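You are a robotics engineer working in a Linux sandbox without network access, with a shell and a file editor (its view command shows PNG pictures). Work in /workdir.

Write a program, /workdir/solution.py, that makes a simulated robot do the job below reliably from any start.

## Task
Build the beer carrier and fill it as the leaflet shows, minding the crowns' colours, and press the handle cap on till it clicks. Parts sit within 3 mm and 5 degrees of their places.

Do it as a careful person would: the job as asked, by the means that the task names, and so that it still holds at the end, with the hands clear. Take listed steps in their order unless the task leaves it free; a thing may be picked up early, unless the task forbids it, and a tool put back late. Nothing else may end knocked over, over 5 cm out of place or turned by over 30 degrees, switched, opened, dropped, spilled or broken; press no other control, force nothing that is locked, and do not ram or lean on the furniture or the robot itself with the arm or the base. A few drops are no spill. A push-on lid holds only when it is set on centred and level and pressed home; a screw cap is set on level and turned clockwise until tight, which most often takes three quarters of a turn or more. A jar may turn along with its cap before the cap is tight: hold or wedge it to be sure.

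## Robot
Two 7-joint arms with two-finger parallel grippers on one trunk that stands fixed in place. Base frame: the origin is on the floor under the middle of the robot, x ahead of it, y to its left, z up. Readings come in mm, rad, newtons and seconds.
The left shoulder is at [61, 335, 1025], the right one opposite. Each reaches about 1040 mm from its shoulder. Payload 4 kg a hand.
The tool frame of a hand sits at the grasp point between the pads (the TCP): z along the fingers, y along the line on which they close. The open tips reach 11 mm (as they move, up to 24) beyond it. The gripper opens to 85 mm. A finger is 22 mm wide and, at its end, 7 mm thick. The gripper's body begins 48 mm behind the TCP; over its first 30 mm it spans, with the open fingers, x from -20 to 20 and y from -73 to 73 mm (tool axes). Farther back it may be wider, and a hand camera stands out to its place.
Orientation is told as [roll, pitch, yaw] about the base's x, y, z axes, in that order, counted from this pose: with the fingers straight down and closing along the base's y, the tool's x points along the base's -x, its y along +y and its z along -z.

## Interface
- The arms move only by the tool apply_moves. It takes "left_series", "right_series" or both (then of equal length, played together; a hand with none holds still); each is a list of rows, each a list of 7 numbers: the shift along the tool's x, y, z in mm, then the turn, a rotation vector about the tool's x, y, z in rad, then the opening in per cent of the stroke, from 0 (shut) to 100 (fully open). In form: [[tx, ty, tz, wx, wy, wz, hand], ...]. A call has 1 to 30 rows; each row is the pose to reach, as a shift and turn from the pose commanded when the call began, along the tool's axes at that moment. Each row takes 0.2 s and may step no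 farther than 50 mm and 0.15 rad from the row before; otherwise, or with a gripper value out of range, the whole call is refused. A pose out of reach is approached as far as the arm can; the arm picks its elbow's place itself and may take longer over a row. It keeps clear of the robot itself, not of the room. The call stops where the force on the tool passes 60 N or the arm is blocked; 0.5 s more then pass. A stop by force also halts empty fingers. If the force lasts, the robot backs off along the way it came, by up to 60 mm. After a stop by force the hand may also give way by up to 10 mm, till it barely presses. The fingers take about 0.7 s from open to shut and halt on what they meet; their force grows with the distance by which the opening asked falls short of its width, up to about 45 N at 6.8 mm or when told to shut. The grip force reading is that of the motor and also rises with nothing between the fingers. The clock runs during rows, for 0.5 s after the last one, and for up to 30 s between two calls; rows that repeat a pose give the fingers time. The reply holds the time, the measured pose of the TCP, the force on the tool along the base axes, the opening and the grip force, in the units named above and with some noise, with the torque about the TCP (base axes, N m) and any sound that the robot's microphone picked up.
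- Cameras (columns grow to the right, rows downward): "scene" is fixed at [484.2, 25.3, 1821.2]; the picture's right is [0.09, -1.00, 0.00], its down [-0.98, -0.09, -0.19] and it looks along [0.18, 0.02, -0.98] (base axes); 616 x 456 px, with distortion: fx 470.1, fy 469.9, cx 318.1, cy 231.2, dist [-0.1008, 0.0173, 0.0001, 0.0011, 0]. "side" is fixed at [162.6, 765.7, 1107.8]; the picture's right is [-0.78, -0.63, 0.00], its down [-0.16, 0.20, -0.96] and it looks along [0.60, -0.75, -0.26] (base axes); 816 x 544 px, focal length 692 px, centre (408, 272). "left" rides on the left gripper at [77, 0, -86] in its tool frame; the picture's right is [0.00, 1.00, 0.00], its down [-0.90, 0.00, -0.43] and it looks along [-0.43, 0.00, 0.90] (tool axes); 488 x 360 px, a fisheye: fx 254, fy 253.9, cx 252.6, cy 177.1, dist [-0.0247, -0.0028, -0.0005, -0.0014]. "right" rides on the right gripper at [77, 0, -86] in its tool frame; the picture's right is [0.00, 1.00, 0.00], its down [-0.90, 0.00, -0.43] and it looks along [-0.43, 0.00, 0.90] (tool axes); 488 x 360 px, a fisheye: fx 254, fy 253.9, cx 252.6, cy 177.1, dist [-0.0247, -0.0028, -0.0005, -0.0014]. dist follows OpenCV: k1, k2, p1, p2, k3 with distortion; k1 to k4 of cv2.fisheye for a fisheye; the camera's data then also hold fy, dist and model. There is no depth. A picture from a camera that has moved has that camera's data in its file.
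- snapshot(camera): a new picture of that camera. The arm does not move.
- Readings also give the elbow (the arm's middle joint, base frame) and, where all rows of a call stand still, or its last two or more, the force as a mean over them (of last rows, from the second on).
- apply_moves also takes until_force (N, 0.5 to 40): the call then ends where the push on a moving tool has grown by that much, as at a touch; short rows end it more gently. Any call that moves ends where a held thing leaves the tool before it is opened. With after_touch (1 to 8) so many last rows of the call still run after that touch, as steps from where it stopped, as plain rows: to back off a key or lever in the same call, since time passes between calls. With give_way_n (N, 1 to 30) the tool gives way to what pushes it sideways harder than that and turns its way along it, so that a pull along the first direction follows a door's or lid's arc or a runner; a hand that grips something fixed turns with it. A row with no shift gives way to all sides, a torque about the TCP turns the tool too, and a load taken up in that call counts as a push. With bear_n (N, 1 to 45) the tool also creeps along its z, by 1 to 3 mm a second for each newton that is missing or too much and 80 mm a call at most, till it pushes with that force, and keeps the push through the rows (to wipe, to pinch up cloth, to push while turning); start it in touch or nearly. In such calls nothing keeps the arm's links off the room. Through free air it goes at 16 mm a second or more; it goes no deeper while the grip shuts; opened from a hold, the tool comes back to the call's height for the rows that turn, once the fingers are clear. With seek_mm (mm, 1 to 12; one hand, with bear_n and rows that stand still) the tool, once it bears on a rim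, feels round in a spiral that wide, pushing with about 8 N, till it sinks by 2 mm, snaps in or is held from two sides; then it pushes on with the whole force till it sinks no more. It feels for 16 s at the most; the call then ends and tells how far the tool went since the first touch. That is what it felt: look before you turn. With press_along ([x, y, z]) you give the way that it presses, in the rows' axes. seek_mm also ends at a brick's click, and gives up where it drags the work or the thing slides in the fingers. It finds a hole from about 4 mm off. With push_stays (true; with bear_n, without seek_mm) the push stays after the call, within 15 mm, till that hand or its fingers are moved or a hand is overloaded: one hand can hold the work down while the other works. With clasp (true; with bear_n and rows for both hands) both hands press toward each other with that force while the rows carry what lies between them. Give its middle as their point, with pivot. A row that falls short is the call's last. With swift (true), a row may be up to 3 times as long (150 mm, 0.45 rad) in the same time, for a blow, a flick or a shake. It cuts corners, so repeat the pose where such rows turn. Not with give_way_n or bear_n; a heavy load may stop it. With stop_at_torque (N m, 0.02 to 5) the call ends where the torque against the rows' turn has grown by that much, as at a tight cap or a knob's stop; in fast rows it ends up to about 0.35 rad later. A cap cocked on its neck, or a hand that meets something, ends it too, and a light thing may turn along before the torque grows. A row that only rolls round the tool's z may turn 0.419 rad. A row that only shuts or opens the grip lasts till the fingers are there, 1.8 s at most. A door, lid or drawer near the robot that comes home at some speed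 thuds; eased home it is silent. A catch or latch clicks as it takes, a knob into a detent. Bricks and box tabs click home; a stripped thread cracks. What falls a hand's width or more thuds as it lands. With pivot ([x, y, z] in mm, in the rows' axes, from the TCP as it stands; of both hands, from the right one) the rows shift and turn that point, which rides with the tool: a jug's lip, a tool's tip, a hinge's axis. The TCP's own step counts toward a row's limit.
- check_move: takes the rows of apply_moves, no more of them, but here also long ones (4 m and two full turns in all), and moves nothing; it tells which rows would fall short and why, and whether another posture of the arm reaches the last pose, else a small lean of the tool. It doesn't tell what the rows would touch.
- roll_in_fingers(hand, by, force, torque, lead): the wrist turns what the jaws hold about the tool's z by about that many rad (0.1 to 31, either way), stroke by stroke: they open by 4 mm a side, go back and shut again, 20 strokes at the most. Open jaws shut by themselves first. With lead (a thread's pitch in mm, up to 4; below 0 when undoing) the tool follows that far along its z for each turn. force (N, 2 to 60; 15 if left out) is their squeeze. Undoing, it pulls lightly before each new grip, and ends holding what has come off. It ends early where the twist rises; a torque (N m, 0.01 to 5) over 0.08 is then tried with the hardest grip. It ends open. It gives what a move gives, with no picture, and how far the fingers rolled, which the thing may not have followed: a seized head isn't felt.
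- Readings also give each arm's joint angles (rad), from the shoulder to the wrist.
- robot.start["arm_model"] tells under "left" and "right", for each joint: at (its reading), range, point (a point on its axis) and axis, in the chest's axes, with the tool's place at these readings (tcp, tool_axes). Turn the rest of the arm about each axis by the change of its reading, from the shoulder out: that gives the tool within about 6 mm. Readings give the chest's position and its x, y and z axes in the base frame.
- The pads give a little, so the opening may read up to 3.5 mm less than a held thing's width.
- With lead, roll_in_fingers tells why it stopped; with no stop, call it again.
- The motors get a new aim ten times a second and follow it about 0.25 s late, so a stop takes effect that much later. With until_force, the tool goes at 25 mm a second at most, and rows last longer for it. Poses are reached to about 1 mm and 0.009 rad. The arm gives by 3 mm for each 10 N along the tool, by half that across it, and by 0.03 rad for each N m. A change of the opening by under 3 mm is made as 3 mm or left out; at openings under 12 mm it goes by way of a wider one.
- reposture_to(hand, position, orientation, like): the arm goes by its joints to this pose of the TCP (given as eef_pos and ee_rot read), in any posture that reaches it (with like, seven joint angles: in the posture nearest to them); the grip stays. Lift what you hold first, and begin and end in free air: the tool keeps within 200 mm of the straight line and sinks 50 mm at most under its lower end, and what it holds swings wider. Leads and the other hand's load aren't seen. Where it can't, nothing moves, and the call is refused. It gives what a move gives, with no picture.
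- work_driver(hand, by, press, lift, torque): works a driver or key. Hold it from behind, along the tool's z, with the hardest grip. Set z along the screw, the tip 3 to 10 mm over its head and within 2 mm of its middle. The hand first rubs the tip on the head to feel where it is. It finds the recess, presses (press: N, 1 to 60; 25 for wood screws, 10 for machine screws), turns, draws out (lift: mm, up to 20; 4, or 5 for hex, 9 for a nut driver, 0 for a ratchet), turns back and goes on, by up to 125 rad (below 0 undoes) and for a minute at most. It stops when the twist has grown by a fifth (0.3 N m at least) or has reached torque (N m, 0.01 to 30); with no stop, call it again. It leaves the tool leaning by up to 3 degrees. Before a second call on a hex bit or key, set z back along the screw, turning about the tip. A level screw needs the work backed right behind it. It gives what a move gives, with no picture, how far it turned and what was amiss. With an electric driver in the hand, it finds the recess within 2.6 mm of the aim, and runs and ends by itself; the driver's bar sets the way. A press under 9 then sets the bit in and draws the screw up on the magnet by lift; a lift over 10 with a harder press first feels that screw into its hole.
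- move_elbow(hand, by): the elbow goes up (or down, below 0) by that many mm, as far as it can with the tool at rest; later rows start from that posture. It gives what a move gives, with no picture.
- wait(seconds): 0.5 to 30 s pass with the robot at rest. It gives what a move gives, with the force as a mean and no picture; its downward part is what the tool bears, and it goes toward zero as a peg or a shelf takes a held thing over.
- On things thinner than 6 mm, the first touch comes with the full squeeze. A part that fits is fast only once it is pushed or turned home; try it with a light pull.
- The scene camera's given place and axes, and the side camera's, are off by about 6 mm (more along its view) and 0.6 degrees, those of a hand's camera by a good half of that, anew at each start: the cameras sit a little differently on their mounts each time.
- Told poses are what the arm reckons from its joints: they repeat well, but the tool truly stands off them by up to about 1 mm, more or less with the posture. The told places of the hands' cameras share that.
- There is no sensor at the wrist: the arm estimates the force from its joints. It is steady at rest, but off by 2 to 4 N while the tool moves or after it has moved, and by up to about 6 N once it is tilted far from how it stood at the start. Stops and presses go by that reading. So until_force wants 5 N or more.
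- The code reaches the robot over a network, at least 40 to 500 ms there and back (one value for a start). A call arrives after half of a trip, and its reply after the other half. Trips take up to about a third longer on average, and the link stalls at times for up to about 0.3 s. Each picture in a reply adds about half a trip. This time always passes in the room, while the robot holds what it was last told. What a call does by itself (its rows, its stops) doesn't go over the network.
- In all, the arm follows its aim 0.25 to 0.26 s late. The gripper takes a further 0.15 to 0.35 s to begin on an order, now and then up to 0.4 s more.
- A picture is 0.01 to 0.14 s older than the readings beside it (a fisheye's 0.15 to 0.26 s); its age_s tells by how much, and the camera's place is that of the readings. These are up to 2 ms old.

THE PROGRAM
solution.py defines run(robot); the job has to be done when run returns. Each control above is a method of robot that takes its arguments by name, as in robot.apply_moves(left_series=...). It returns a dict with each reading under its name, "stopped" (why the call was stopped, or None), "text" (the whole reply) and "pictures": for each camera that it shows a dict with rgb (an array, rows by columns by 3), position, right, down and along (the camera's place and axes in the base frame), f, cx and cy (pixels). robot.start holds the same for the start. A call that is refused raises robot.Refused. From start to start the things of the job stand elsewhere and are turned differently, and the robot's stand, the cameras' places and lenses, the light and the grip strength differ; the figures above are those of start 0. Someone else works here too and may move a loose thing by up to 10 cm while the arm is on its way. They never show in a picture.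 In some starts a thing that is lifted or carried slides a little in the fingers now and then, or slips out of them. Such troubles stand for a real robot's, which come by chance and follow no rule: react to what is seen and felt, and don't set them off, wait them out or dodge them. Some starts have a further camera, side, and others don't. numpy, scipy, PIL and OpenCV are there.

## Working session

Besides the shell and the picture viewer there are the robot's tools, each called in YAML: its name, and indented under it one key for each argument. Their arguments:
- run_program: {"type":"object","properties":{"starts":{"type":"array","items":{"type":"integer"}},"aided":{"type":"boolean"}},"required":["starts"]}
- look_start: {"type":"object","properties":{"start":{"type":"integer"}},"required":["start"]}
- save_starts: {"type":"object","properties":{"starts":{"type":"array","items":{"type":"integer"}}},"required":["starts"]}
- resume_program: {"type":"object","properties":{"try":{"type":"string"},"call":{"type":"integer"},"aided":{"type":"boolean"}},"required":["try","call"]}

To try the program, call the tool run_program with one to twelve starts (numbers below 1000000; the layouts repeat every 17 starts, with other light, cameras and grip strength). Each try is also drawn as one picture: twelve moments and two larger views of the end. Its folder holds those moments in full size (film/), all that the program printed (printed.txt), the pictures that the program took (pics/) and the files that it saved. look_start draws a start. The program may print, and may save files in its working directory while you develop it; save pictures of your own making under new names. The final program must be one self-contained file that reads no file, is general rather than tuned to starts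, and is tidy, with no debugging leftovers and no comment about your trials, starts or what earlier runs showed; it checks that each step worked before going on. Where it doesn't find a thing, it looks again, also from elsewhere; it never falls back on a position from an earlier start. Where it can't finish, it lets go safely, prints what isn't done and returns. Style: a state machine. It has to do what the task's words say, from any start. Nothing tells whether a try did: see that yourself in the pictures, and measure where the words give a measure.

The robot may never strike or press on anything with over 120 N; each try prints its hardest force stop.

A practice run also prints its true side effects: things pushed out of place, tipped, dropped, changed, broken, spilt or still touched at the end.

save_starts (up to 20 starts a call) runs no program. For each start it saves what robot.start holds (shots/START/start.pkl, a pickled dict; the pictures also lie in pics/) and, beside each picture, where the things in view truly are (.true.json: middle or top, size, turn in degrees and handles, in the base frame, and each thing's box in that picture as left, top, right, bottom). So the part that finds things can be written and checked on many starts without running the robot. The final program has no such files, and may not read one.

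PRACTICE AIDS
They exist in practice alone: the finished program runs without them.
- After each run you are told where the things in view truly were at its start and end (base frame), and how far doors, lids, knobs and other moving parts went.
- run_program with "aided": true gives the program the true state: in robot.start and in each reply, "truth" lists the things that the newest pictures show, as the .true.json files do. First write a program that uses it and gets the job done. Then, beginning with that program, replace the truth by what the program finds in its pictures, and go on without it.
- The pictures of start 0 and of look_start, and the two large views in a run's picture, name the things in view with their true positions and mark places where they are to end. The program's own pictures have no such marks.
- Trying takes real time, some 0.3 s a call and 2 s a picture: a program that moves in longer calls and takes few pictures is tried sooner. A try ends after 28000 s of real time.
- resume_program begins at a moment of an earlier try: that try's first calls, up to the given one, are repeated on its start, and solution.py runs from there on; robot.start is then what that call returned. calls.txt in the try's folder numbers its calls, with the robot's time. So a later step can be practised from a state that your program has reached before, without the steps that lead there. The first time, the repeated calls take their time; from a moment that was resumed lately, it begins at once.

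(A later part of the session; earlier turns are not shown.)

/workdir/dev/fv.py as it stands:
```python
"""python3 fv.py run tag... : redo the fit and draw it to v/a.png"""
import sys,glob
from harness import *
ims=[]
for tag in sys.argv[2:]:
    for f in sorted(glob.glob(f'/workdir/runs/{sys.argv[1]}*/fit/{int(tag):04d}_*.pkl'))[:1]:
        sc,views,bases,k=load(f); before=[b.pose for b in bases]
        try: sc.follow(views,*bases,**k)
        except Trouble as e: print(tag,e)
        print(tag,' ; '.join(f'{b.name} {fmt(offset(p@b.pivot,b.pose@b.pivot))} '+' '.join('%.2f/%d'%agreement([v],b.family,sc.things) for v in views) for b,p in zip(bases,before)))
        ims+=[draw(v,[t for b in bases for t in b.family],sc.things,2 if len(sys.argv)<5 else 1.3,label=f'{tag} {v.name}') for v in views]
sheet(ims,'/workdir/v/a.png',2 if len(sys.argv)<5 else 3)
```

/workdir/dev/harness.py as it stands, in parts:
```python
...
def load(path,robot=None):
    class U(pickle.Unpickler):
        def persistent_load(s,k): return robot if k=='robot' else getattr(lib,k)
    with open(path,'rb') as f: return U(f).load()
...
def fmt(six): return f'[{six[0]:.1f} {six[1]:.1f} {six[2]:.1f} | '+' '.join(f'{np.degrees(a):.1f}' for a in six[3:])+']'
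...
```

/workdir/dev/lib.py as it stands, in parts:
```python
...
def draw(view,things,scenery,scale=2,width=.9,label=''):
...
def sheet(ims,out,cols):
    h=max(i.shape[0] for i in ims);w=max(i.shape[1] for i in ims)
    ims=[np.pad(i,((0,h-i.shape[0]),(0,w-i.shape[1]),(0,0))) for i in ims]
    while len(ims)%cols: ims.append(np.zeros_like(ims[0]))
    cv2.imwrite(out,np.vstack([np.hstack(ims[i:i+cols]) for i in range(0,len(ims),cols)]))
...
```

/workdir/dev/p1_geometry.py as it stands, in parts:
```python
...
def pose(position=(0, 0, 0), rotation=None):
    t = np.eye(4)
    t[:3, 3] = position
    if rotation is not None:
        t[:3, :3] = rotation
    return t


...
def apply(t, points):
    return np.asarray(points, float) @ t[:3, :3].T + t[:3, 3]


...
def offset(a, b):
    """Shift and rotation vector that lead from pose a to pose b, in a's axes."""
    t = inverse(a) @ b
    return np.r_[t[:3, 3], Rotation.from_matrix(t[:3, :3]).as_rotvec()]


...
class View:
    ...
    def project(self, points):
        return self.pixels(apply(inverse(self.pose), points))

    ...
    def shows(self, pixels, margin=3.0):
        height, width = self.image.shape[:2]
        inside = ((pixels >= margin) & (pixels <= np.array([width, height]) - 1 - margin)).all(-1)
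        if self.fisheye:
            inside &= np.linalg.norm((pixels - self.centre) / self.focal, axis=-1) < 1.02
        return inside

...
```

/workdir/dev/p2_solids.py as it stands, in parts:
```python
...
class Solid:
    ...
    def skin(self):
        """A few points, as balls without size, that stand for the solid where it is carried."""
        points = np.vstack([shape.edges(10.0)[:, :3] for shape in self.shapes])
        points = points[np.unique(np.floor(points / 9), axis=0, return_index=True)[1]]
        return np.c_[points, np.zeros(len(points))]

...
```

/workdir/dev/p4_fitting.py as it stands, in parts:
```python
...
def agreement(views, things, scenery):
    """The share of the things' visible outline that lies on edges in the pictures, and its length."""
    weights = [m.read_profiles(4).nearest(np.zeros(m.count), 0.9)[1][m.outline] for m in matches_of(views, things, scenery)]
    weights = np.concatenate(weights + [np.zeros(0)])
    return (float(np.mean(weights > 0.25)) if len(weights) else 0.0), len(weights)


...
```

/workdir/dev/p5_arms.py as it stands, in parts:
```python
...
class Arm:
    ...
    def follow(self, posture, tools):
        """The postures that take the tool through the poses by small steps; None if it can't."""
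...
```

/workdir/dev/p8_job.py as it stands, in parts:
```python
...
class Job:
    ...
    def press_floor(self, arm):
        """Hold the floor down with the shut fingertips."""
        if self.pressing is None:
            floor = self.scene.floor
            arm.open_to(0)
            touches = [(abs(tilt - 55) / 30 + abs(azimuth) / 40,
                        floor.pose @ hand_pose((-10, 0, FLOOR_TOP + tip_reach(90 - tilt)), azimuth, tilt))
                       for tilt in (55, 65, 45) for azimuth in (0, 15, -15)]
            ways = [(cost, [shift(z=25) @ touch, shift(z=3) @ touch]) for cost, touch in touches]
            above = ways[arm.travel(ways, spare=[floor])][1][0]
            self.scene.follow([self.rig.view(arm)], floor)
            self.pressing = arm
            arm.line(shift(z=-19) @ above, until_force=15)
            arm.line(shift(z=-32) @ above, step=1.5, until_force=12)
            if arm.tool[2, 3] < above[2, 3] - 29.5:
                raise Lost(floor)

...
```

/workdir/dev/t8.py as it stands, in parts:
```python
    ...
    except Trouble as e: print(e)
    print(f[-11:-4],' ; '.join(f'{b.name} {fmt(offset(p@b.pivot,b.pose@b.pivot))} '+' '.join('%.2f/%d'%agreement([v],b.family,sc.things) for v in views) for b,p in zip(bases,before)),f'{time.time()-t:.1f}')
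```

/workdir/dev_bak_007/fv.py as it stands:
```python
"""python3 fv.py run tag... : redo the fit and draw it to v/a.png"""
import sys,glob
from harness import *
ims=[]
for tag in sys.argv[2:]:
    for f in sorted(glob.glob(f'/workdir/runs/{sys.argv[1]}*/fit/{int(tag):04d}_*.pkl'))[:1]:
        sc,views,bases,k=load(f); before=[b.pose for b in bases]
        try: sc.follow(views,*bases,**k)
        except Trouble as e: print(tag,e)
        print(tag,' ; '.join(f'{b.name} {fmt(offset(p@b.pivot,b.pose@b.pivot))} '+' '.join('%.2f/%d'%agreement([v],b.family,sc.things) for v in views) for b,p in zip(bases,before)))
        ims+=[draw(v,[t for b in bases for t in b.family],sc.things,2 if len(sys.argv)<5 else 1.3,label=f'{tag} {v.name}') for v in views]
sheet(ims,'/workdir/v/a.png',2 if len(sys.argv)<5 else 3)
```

View /workdir/v/a.png

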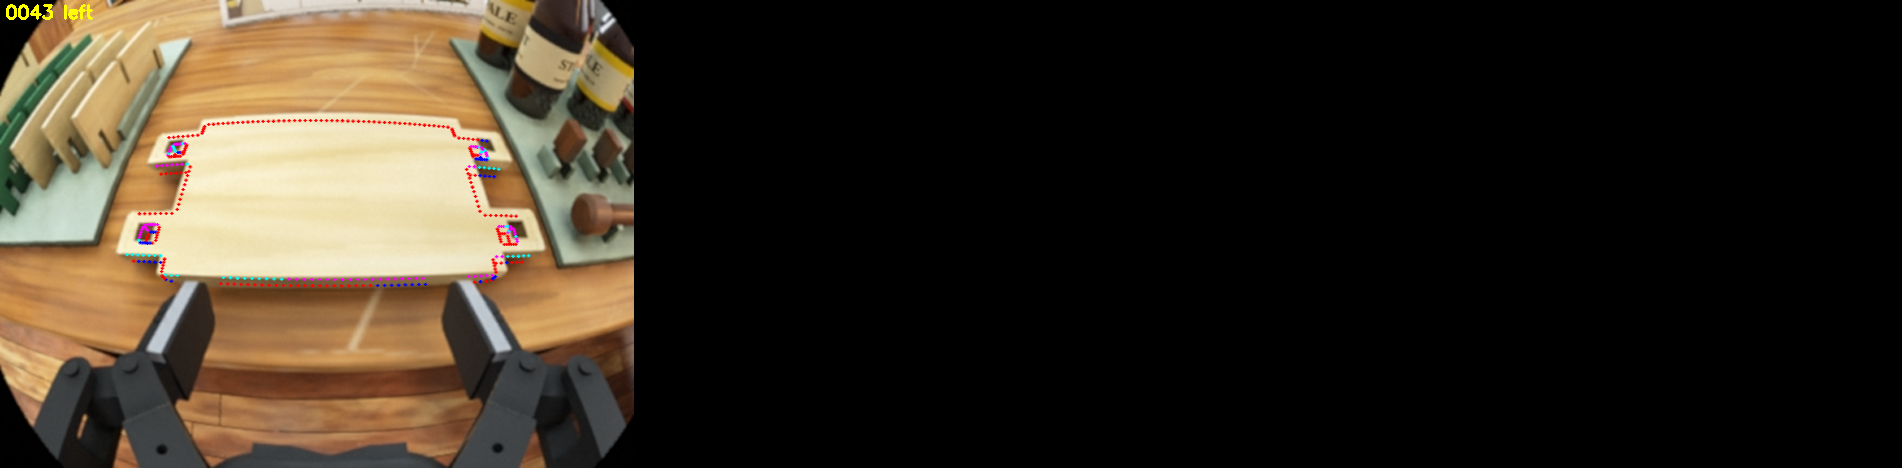

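```bash
cd /workdir; grep -E "peg moved|divider moved|bottle moved|short|placed.*(bottle|divider)" runs/008_start0/log.txt | sed 's/floor moved.*; //; s/floor \[.*//' | cut -c1-110 | sed -n '13,24p;29,44p'; echo; grep -E "bottle moved|short|placed.*(bottle)" runs/008_start2/log.txt | sed 's/floor moved.*; //; s/floor \[.*//' | tail -27 | cut -c1-110; cd dev; cat > fc.py <<'E'
"""python3 fc.py run tag... : redo the fit and draw crops round the held part"""
import sys,glob
from harness import *
ims=[]
for tag in sys.argv[2:]:
    f=sorted(glob.glob(f'/workdir/runs/{sys.argv[1]}*/fit/{int(tag):04d}_*.pkl'))[0]
    sc,views,bases,k=load(f); before=[b.pose for b in bases]
    try: sc.follow(views,*bases,**k)
    except Trouble as e: print(tag,e)
    print(tag,' ; '.join(f'{b.name} {fmt(offset(p@b.pivot,b.pose@b.pivot))} '+' '.join('%.2f/%d'%agreement([v],b.family,sc.things) for v in views) for b,p in zip(bases,before)))
    b=bases[-1]
    for v in views:
        px=v.project(apply(b.pose,b.solid.skin[:,:3])); px=px[v.shows(px)]
        if not len(px): continue
        c=(px.min(0)+px.max(0))/2; r=max((px.max(0)-px.min(0)).max()/2+25,55); s=min(480/(2*r),5)
        im=np.pad(draw(v,[t for b_ in bases for t in b_.family],sc.things,s),((500,500),(500,500),(0,0))); x,y=(c*s+500).astype(int)
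        im=im[y-240:y+240,x-240:x+240].copy(); cv2.putText(im,f'{tag} {v.name}',(5,18),0,.6,(0,255,255),2); ims.append(im)
sheet(ims,'/workdir/v/a.png',4)
E
python3 fc.py 008_start0 201 209 380 449 2>&1 | tail -5
```

```text
  short [-0.19  0.34 19.18]
  FIT 0208_30 peg moved [-0.9 -0.1 0.9 | 0.1 2.4 0.0] 0.96/27 0.56/27 cpu 0.7
  short [ 0.45 -0.1  18.77]
  FIT 0217_31 peg moved [-0.5 0.1 -0.1 | -0.1 1.3 0.0] 0.93/27 0.00/0 cpu 0.6
  short [ 0.36 -0.62 -0.11]
  FIT 0252_34 peg moved [-0.1 0.0 -1.7 | -0.0 0.0 -0.0] 1.00/18 1.00/6 cpu 0.6
  short [0.22 0.21 0.93]
  FIT 0267_36 peg moved [-0.7 0.3 -0.1 | 0.0 0.1 1.0] 1.00/48 cpu 0.0
  FIT 0282_37 peg moved [0.5 -0.1 -0.0 | 0.1 0.1 -0.1] 0.96/27 0.84/19 cpu 0.7
  short [-0.38 -0.3   0.1 ]
  short [ 0.25 -0.18  0.11]
  short [-0.02 -0.4   0.17]
  short [ 0.91 -0.5   3.57]
  FIT 0391_50 cross divider moved [0.1 0.3 1.0 | -0.1 -2.2 -0.1] 0.93/73 0.95/37 cpu 1.3
  short [-0.05  0.04 -0.09]
  placed left cross divider [0.2 0.2 -0.4 | 0.2 -0.1 -0.1] 
  FIT 0414_53 long divider moved [0.9 0.1 -0.8 | 0.4 0.2 0.1] 0.95/42 0.88/136 cpu 1.4
  FIT 0419_54 long divider moved [-0.0 0.2 -0.2 | 0.4 -0.1 -0.2] 0.95/43 0.95/109 cpu 1.4
  short [-0.1   0.52  0.12]
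  placed long divider [0.9 0.6 -0.1 | 0.2 0.0 0.0] 
  FIT 0446_57 bottle moved [2.2 0.8 -3.2 | 0.2 -1.0 0.1] 0.88/56 0.88/40 cpu 1.6
  FIT 0450_58 bottle moved [-0.3 0.6 0.1 | 0.2 -0.1 0.1] 0.87/55 0.87/39 cpu 1.7
  short [0.02 0.52 2.84]
  FIT 0459_59 bottle moved [-0.2 0.2 1.0 | 0.0 0.3 0.0] 0.91/57 0.85/40 cpu 1.7
  FIT 0463_60 bottle moved [0.7 0.2 -1.9 | 0.2 -0.5 0.1] 0.89/56 0.95/38 cpu 1.7
  short [0.45 0.03 3.66]
  FIT 0472_61 bottle moved [-0.2 0.1 1.3 | -0.1 0.1 -0.0] 0.91/53 0.80/40 cpu 1.7
  FIT 0476_62 bottle moved [0.0 0.0 0.1 | 0.0 -0.1 0.0] 0.91/53 0.78/40 cpu 1.7

  short [ 0.42 -0.52  0.1 ]
  FIT 0417_54 bottle moved [0.0 0.4 -1.6 | 0.2 0.0 0.1] 0.95/65 1.00/31 cpu 1.6
  FIT 0421_55 bottle moved [0.1 0.2 -0.2 | -0.0 0.0 0.0] 0.95/63 0.97/32 cpu 1.6
  short [-0.28 -1.17  0.73]
  placed yellow bottle of the far row [-2.1 -1.4 0.6 | -0.5 0.4 -0.1] 
  FIT 0441_58 bottle moved [0.2 0.4 -0.5 | -0.2 -0.2 -0.0] 0.92/60 0.88/59 cpu 1.7
  FIT 0445_59 bottle moved [-0.2 0.3 0.2 | 0.1 0.2 0.0] 0.82/60 0.88/59 cpu 1.7
  short [ 0.25  0.42 -0.37]
  placed black bottle of the far row [-0.4 0.5 0.5 | 0.0 -0.1 0.0] 
  FIT 0466_62 bottle moved [-0.2 0.5 -1.2 | 0.2 0.2 0.1] 0.84/57 0.86/58 cpu 2.0
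  FIT 0470_63 bottle moved [0.8 0.3 -0.9 | -0.1 -0.4 -0.0] 0.86/57 0.91/57 cpu 1.9
  short [ 0.44 -0.14  1.71]
  placed red bottle of the far row [0.3 1.2 1.0 | -0.0 -0.2 -0.3] 
  FIT 0492_66 bottle moved [-0.4 0.3 -0.5 | -0.4 -0.1 -0.1] 0.81/57 1.00/28 cpu 1.9
  FIT 0496_67 bottle moved [-0.0 0.1 -0.2 | -0.1 -0.1 -0.0] 0.80/56 1.00/28 cpu 1.7
  short [-0.03 -0.41 -0.66]
  placed red bottle of the near row [-2.1 -0.5 -0.3 | -0.1 0.5 0.3] 
  FIT 0517_70 bottle moved [-0.2 0.5 -0.4 | -0.2 0.1 -0.0] 0.88/60 0.86/56 cpu 2.0
  FIT 0521_71 bottle moved [0.5 0.3 -0.5 | -0.1 0.0 -0.0] 0.97/59 0.82/55 cpu 2.0
  short [ 0.7   0.53 -0.1 ]
  placed black bottle of the near row [0.2 0.8 -0.0 | -0.2 -0.2 0.3] 
  FIT 0543_74 bottle moved [1.6 0.0 -0.7 | 0.2 -0.4 0.1] 0.83/54 0.88/26 cpu 2.1
  FIT 0547_75 bottle moved [0.4 0.1 -0.6 | -0.0 -0.1 -0.0] 0.94/54 0.85/26 cpu 2.3
  short [0.36 0.46 1.5 ]
  placed yellow bottle of the near row [0.6 -0.8 0.1 | -0.0 -0.1 -0.2] 
  short [-0.14 41.65 -0.63]
  short [-0.32 -0.12  0.09]
Traceback (most recent call last):
  File "/workdir/dev/fc.py", line 6, in <module>
    f=sorted(glob.glob(f'/workdir/runs/{sys.argv[1]}*/fit/{int(tag):04d}_*.pkl'))[0]
      ~~~~~~~~~~~~~~~~~~~~~~~~~~~~~~~~~~~~~~~~~~~~~~~~~~~~~~~~~~~~~~~~~~~~~~~~~~~^^^
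IndexError: list index out of range
```

```bash
cd /workdir; sed -n '/== align @19/,/== release/p' runs/008_start0/log.txt | grep -v TRUTH | sed 's/the force on the tool changed.*//; s/ M \[[^]]*\]//; s/until_force/uf/' | cut -c1-170 | head -30; cd dev; python3 fc.py 008_start0 $(grep -E "peg moved" ../runs/008_start0/log.txt | awk '{print $2}' | cut -d_ -f1 | sed -n '5,6p') 380 450 2>&1 | tail -5
```

```text
== align @194 t407 far left peg
  #195 repos r t410 [ 386.7 -277.8 1060. ] F [0.6, -1.7, 2.3] gap 85.1   
  #196 repos r t416 [419.1  26.8 918. ] F [0.0, -0.3, 1.5] gap 85.1   
  #197 repos r t419 [435.9 178.4 817.5] F [0.6, -0.1, 1.7] gap 85.1   
  FIT 0200_29 floor moved [-0.0 3.5 -0.2 | -0.2 0.0 -0.6] 0.78/113 0.89/401 ; peg moved [1.5 -0.2 0.9 | 0.2 -0.8 -0.1] 0.54/26 0.93/27 cpu 0.6
  #201 apply l t422 [634.3 162.1 823. ] F [-0.3, -0.3, -1.8] gap 22.1 rows 1 [ 1.8  1.8 -1.9] {'uf': 10} 
  #202 apply l t423 [633.7 158.5 818.7] F [-0.7, 0.5, -0.3] gap 22.1 rows 2 [-1.7 -0.   5.4] {'uf': 10} 
== lower @202 t423 far left peg
  #203 apply l t425 [634.1 158.5 815.1] F [-0.9, 0.5, 0.8] gap 22.1 rows 10 [11.  -0.1 21.3] {'uf': 10} STOP stopped in row 6 (left hand): 
  short [-0.19  0.34 19.18]
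PRINT lower: the peg does not go down into its seat
== back_out @203 t425 far left peg
  #204 apply l t426 [634.7 162.2 822.8] F [-0.7, -0.1, -1.6] gap 22.1 rows 3 [-0.   0.  -8.8] {'uf': 25} 
== align @204 t426 far left peg
  #205 repos r t427 [442.2 200.6 816.7] F [-1.2, -1.4, 1.8] gap 85.1   
  FIT 0208_30 floor moved [-0.3 0.2 -0.1 | -0.2 0.0 -0.2] 0.83/112 0.86/400 ; peg moved [-0.9 -0.1 0.9 | 0.1 2.4 0.0] 0.96/27 0.56/27 cpu 0.7
  #209 apply l t431 [634.4 163.8 822.5] F [-1.0, -0.6, -0.6] gap 22.1 rows 2 [ 1.5  0.2 -0.6] {'uf': 10} 
  #210 apply l t432 [634.8 159.1 819. ] F [-1.4, 1.2, 0.9] gap 22.1 rows 2 [-1.5 -0.   5.5] {'uf': 10} 
== lower @210 t432 far left peg
  #211 apply l t434 [634.8 159.6 814.6] F [-1.8, -0.8, 0.8] gap 22.1 rows 10 [11.9 -0.1 20.9] {'uf': 10} STOP stopped in row 6 (left hand): 
  short [ 0.45 -0.1  18.77]
PRINT lower: the peg does not go down into its seat
== back_out @211 t434 far left peg
  #212 apply l t435 [634.3 163.3 822.8] F [0.6, -1.5, -0.2] gap 22.1 rows 3 [-0.6  0.  -9.1] {'uf': 25} 
== align @212 t435 far left peg
  #213 repos r t436 [455.6 181.4 849.3] F [1.4, 1.4, 1.1] gap 85.1   
  #214 repos r t439 [497.2 124.  825.5] F [-1.2, 2.8, 1.7] gap 85.1   
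  FIT 0217_31 floor moved [-0.3 -0.2 0.1 | -0.0 0.0 -0.1] 0.88/103 0.80/304 ; peg moved [-0.5 0.1 -0.1 | -0.1 1.3 0.0] 0.93/27 0.00/0 cpu 0.6
  #218 apply l t442 [634.2 164.1 822.6] F [0.5, -0.3, -0.1] gap 22.1 rows 1 [ 0.3 -0.1  0.2] {'uf': 10} 
  #219 apply l t443 [634.4 159.6 818.6] F [-0.2, 1.0, 0.3] gap 22.1 rows 2 [-1.4 -0.   5.5] {'uf': 10} 
0200 floor [-0.0 3.5 -0.2 | -0.2 0.0 -0.6] 0.78/113 0.89/401 ; peg [1.5 -0.2 0.9 | 0.2 -0.8 -0.1] 0.54/26 0.93/27
0208 floor [-0.3 0.2 -0.1 | -0.2 0.0 -0.2] 0.83/112 0.86/400 ; peg [-0.9 -0.1 0.9 | 0.1 2.4 0.0] 0.96/27 0.56/27
380 floor [0.1 0.5 0.0 | 0.0 0.0 0.1] 0.95/606 0.89/572 ; cross divider [1.9 0.3 1.0 | 0.5 -3.6 0.1] 0.93/76 0.90/105
450 floor [0.1 -0.1 0.2 | 0.0 0.0 0.0] 0.94/557 0.92/667 ; bottle [-0.3 0.6 0.1 | 0.2 -0.1 0.1] 0.87/55 0.87/39
```

View /workdir/v/a.png

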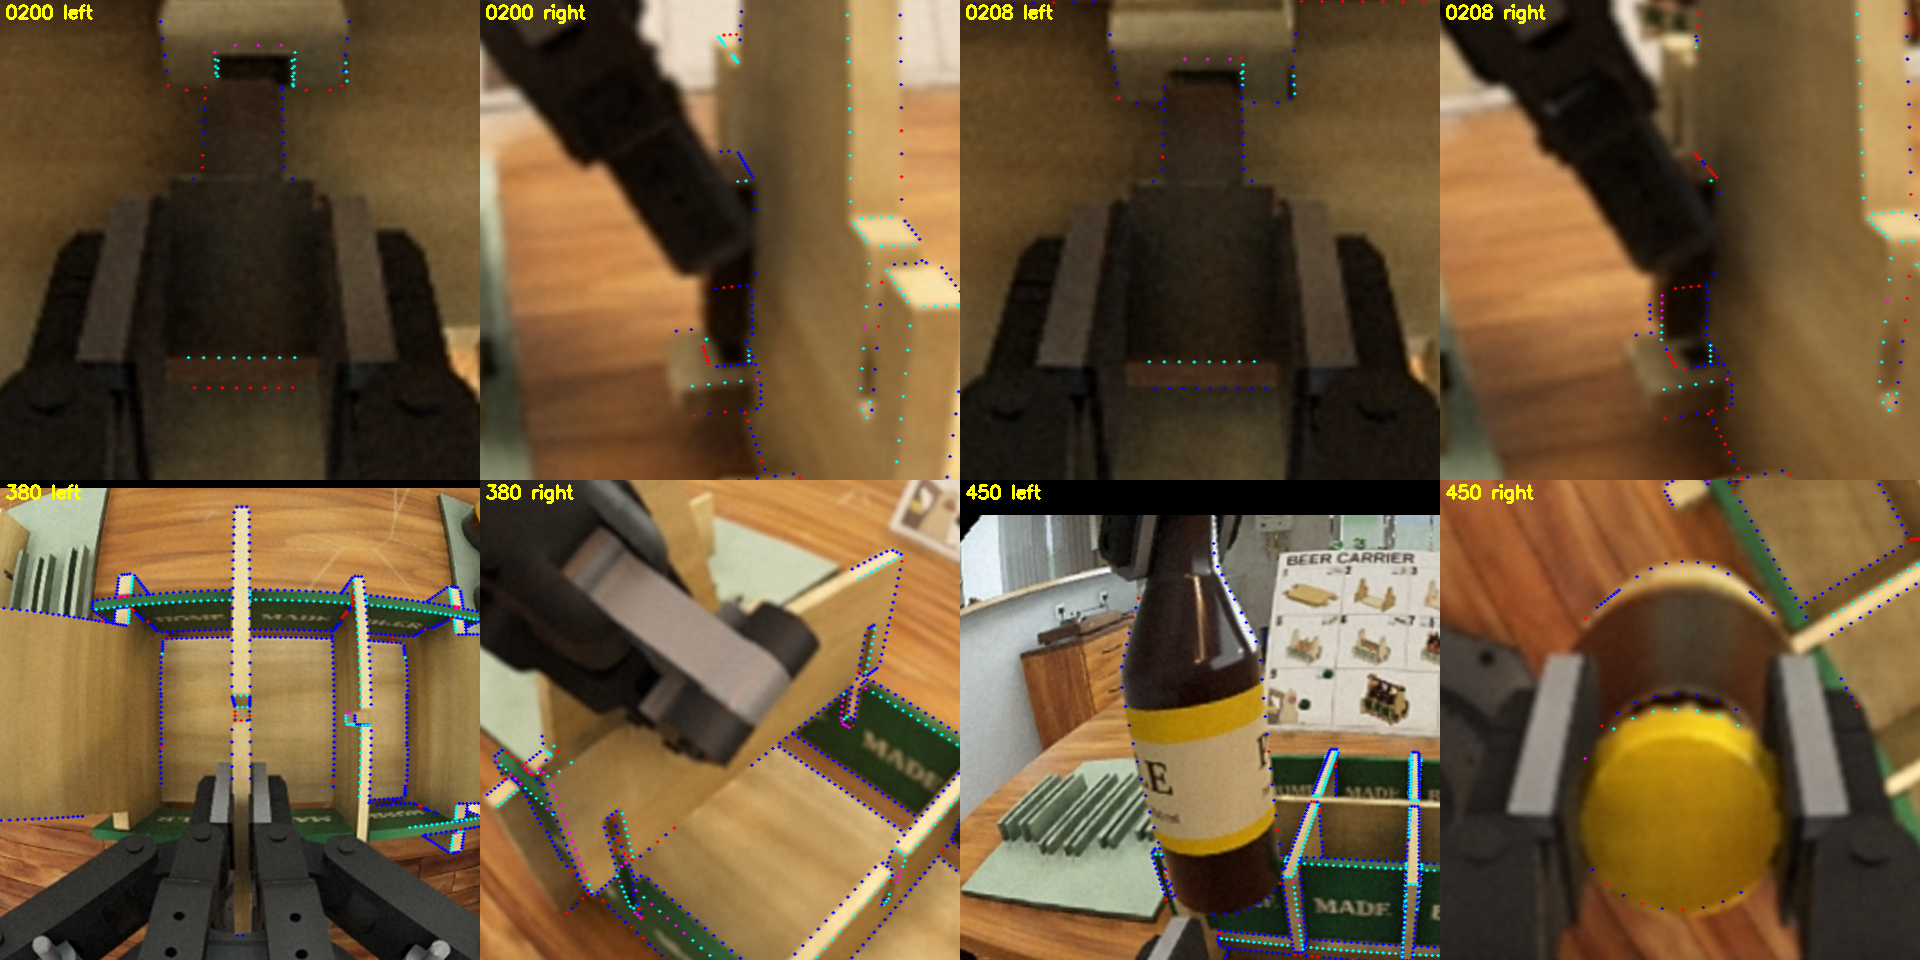

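```bash
cd /workdir; grep -E "placed|floor moved" runs/008_start0/log.txt | sed 's/ ; .*//; s/cpu.*//' | cut -c1-130 | sed -n '11,34p'; python3 - <<'E'
import json,glob
for f in sorted(glob.glob('/workdir/runs/008_start0/pics/*.true.json'))[:0]: print(f)
E
ls runs/008_start0/pics | tail -3; cd dev; python3 fv.py 008_start0 200
```

```text
  FIT 0066_13 floor moved [-0.3 -0.3 0.4 | 0.0 0.0 0.0] 0.91/169 
  FIT 0071_14 floor moved [-0.2 0.3 -0.0 | 0.0 0.0 -0.1] 0.93/149 0.95/171
  FIT 0082_15 floor moved [0.8 2.1 -0.1 | 0.0 0.0 -0.4] 0.96/335 0.94/174 
  placed right end panel [1.0 -1.4 -0.9 | 0.1 -0.4 -0.2] floor [596.62  33.56 740.23] rpy [0.04 0.12 0.14]
  FIT 0095_17 floor moved [0.1 -0.3 -0.1 | 0.0 -0.0 0.0] 0.94/234 0.95/187
  FIT 0106_18 floor moved [2.3 -0.9 -0.1 | 0.0 -0.0 0.1] 0.81/464 0.61/209 
  placed left end panel [0.2 1.3 -0.9 | 0.0 -0.2 0.3] floor [599.04  32.41 740.02] rpy [0.12 0.11 0.29]
  FIT 0124_20 floor moved [-1.1 -5.7 0.2 | -0.0 0.0 0.8] 0.79/421 0.61/115
  FIT 0132_21 floor moved [-0.0 0.2 -0.1 | 0.1 -0.0 0.2] 0.92/439 0.89/168 
  placed far right peg [0.0 -0.3 -0.4 | 0.7 0.1 -0.2] floor [597.92  26.96 740.07] rpy [0.22 0.11 1.3 ]
  FIT 0144_23 floor moved [0.5 -0.3 -0.0 | 0.1 -0.0 -0.2] 0.86/311 0.92/138
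  FIT 0152_24 floor moved [0.3 -0.0 0.0 | 0.0 -0.0 0.0] 0.90/354 0.84/179 
  placed near right peg [0.1 0.1 -0.5 | 0.2 0.1 0.5] floor [598.77  26.68 740.11] rpy [0.28 0.1  1.07]
  FIT 0171_26 floor moved [-0.5 0.3 0.6 | -0.1 -0.1 -0.2] 0.91/173 0.88/203
  FIT 0178_27 floor moved [0.2 0.2 0.3 | -0.0 -0.1 0.0] 0.81/227 0.87/247 
  placed far left peg, stood on the table [0.0 0.8 -0.7 | -0.4 0.7 0.6] floor [598.49  27.11 741.01] rpy [ 0.18 -0.06  0.83]
  FIT 0200_29 floor moved [-0.0 3.5 -0.2 | -0.2 0.0 -0.6] 0.78/113 0.89/401
  FIT 0208_30 floor moved [-0.3 0.2 -0.1 | -0.2 0.0 -0.2] 0.83/112 0.86/400
  FIT 0217_31 floor moved [-0.3 -0.2 0.1 | -0.0 0.0 -0.1] 0.88/103 0.80/304
  FIT 0226_32 floor moved [0.7 -1.1 0.1 | -0.0 0.1 0.2] 0.94/147 0.85/301 
  placed far left peg [-0.1 -1.0 -0.9 | 0.1 0.3 1.1] floor [598.48  29.45 740.91] rpy [-0.25  0.14  0.13]
  FIT 0252_34 floor moved [1.2 -0.5 -0.6 | 0.0 -0.0 0.3] 0.94/204 0.91/179
  FIT 0259_35 floor moved [0.3 -0.1 -0.2 | 0.0 -0.0 -0.0] 0.96/246 0.84/225 
  placed near left peg, stood on the table [0.4 -1.1 -0.1 | -0.4 -0.8 0.2] floor [599.94  28.86 740.15] rpy [-0.21  0.07  0.38]
567_left.png
568_right.json
568_right.png
200 floor [-0.0 3.5 -0.2 | -0.2 0.0 -0.6] 0.78/113 0.89/401 ; peg [1.5 -0.2 0.9 | 0.2 -0.8 -0.1] 0.54/26 0.93/27
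```

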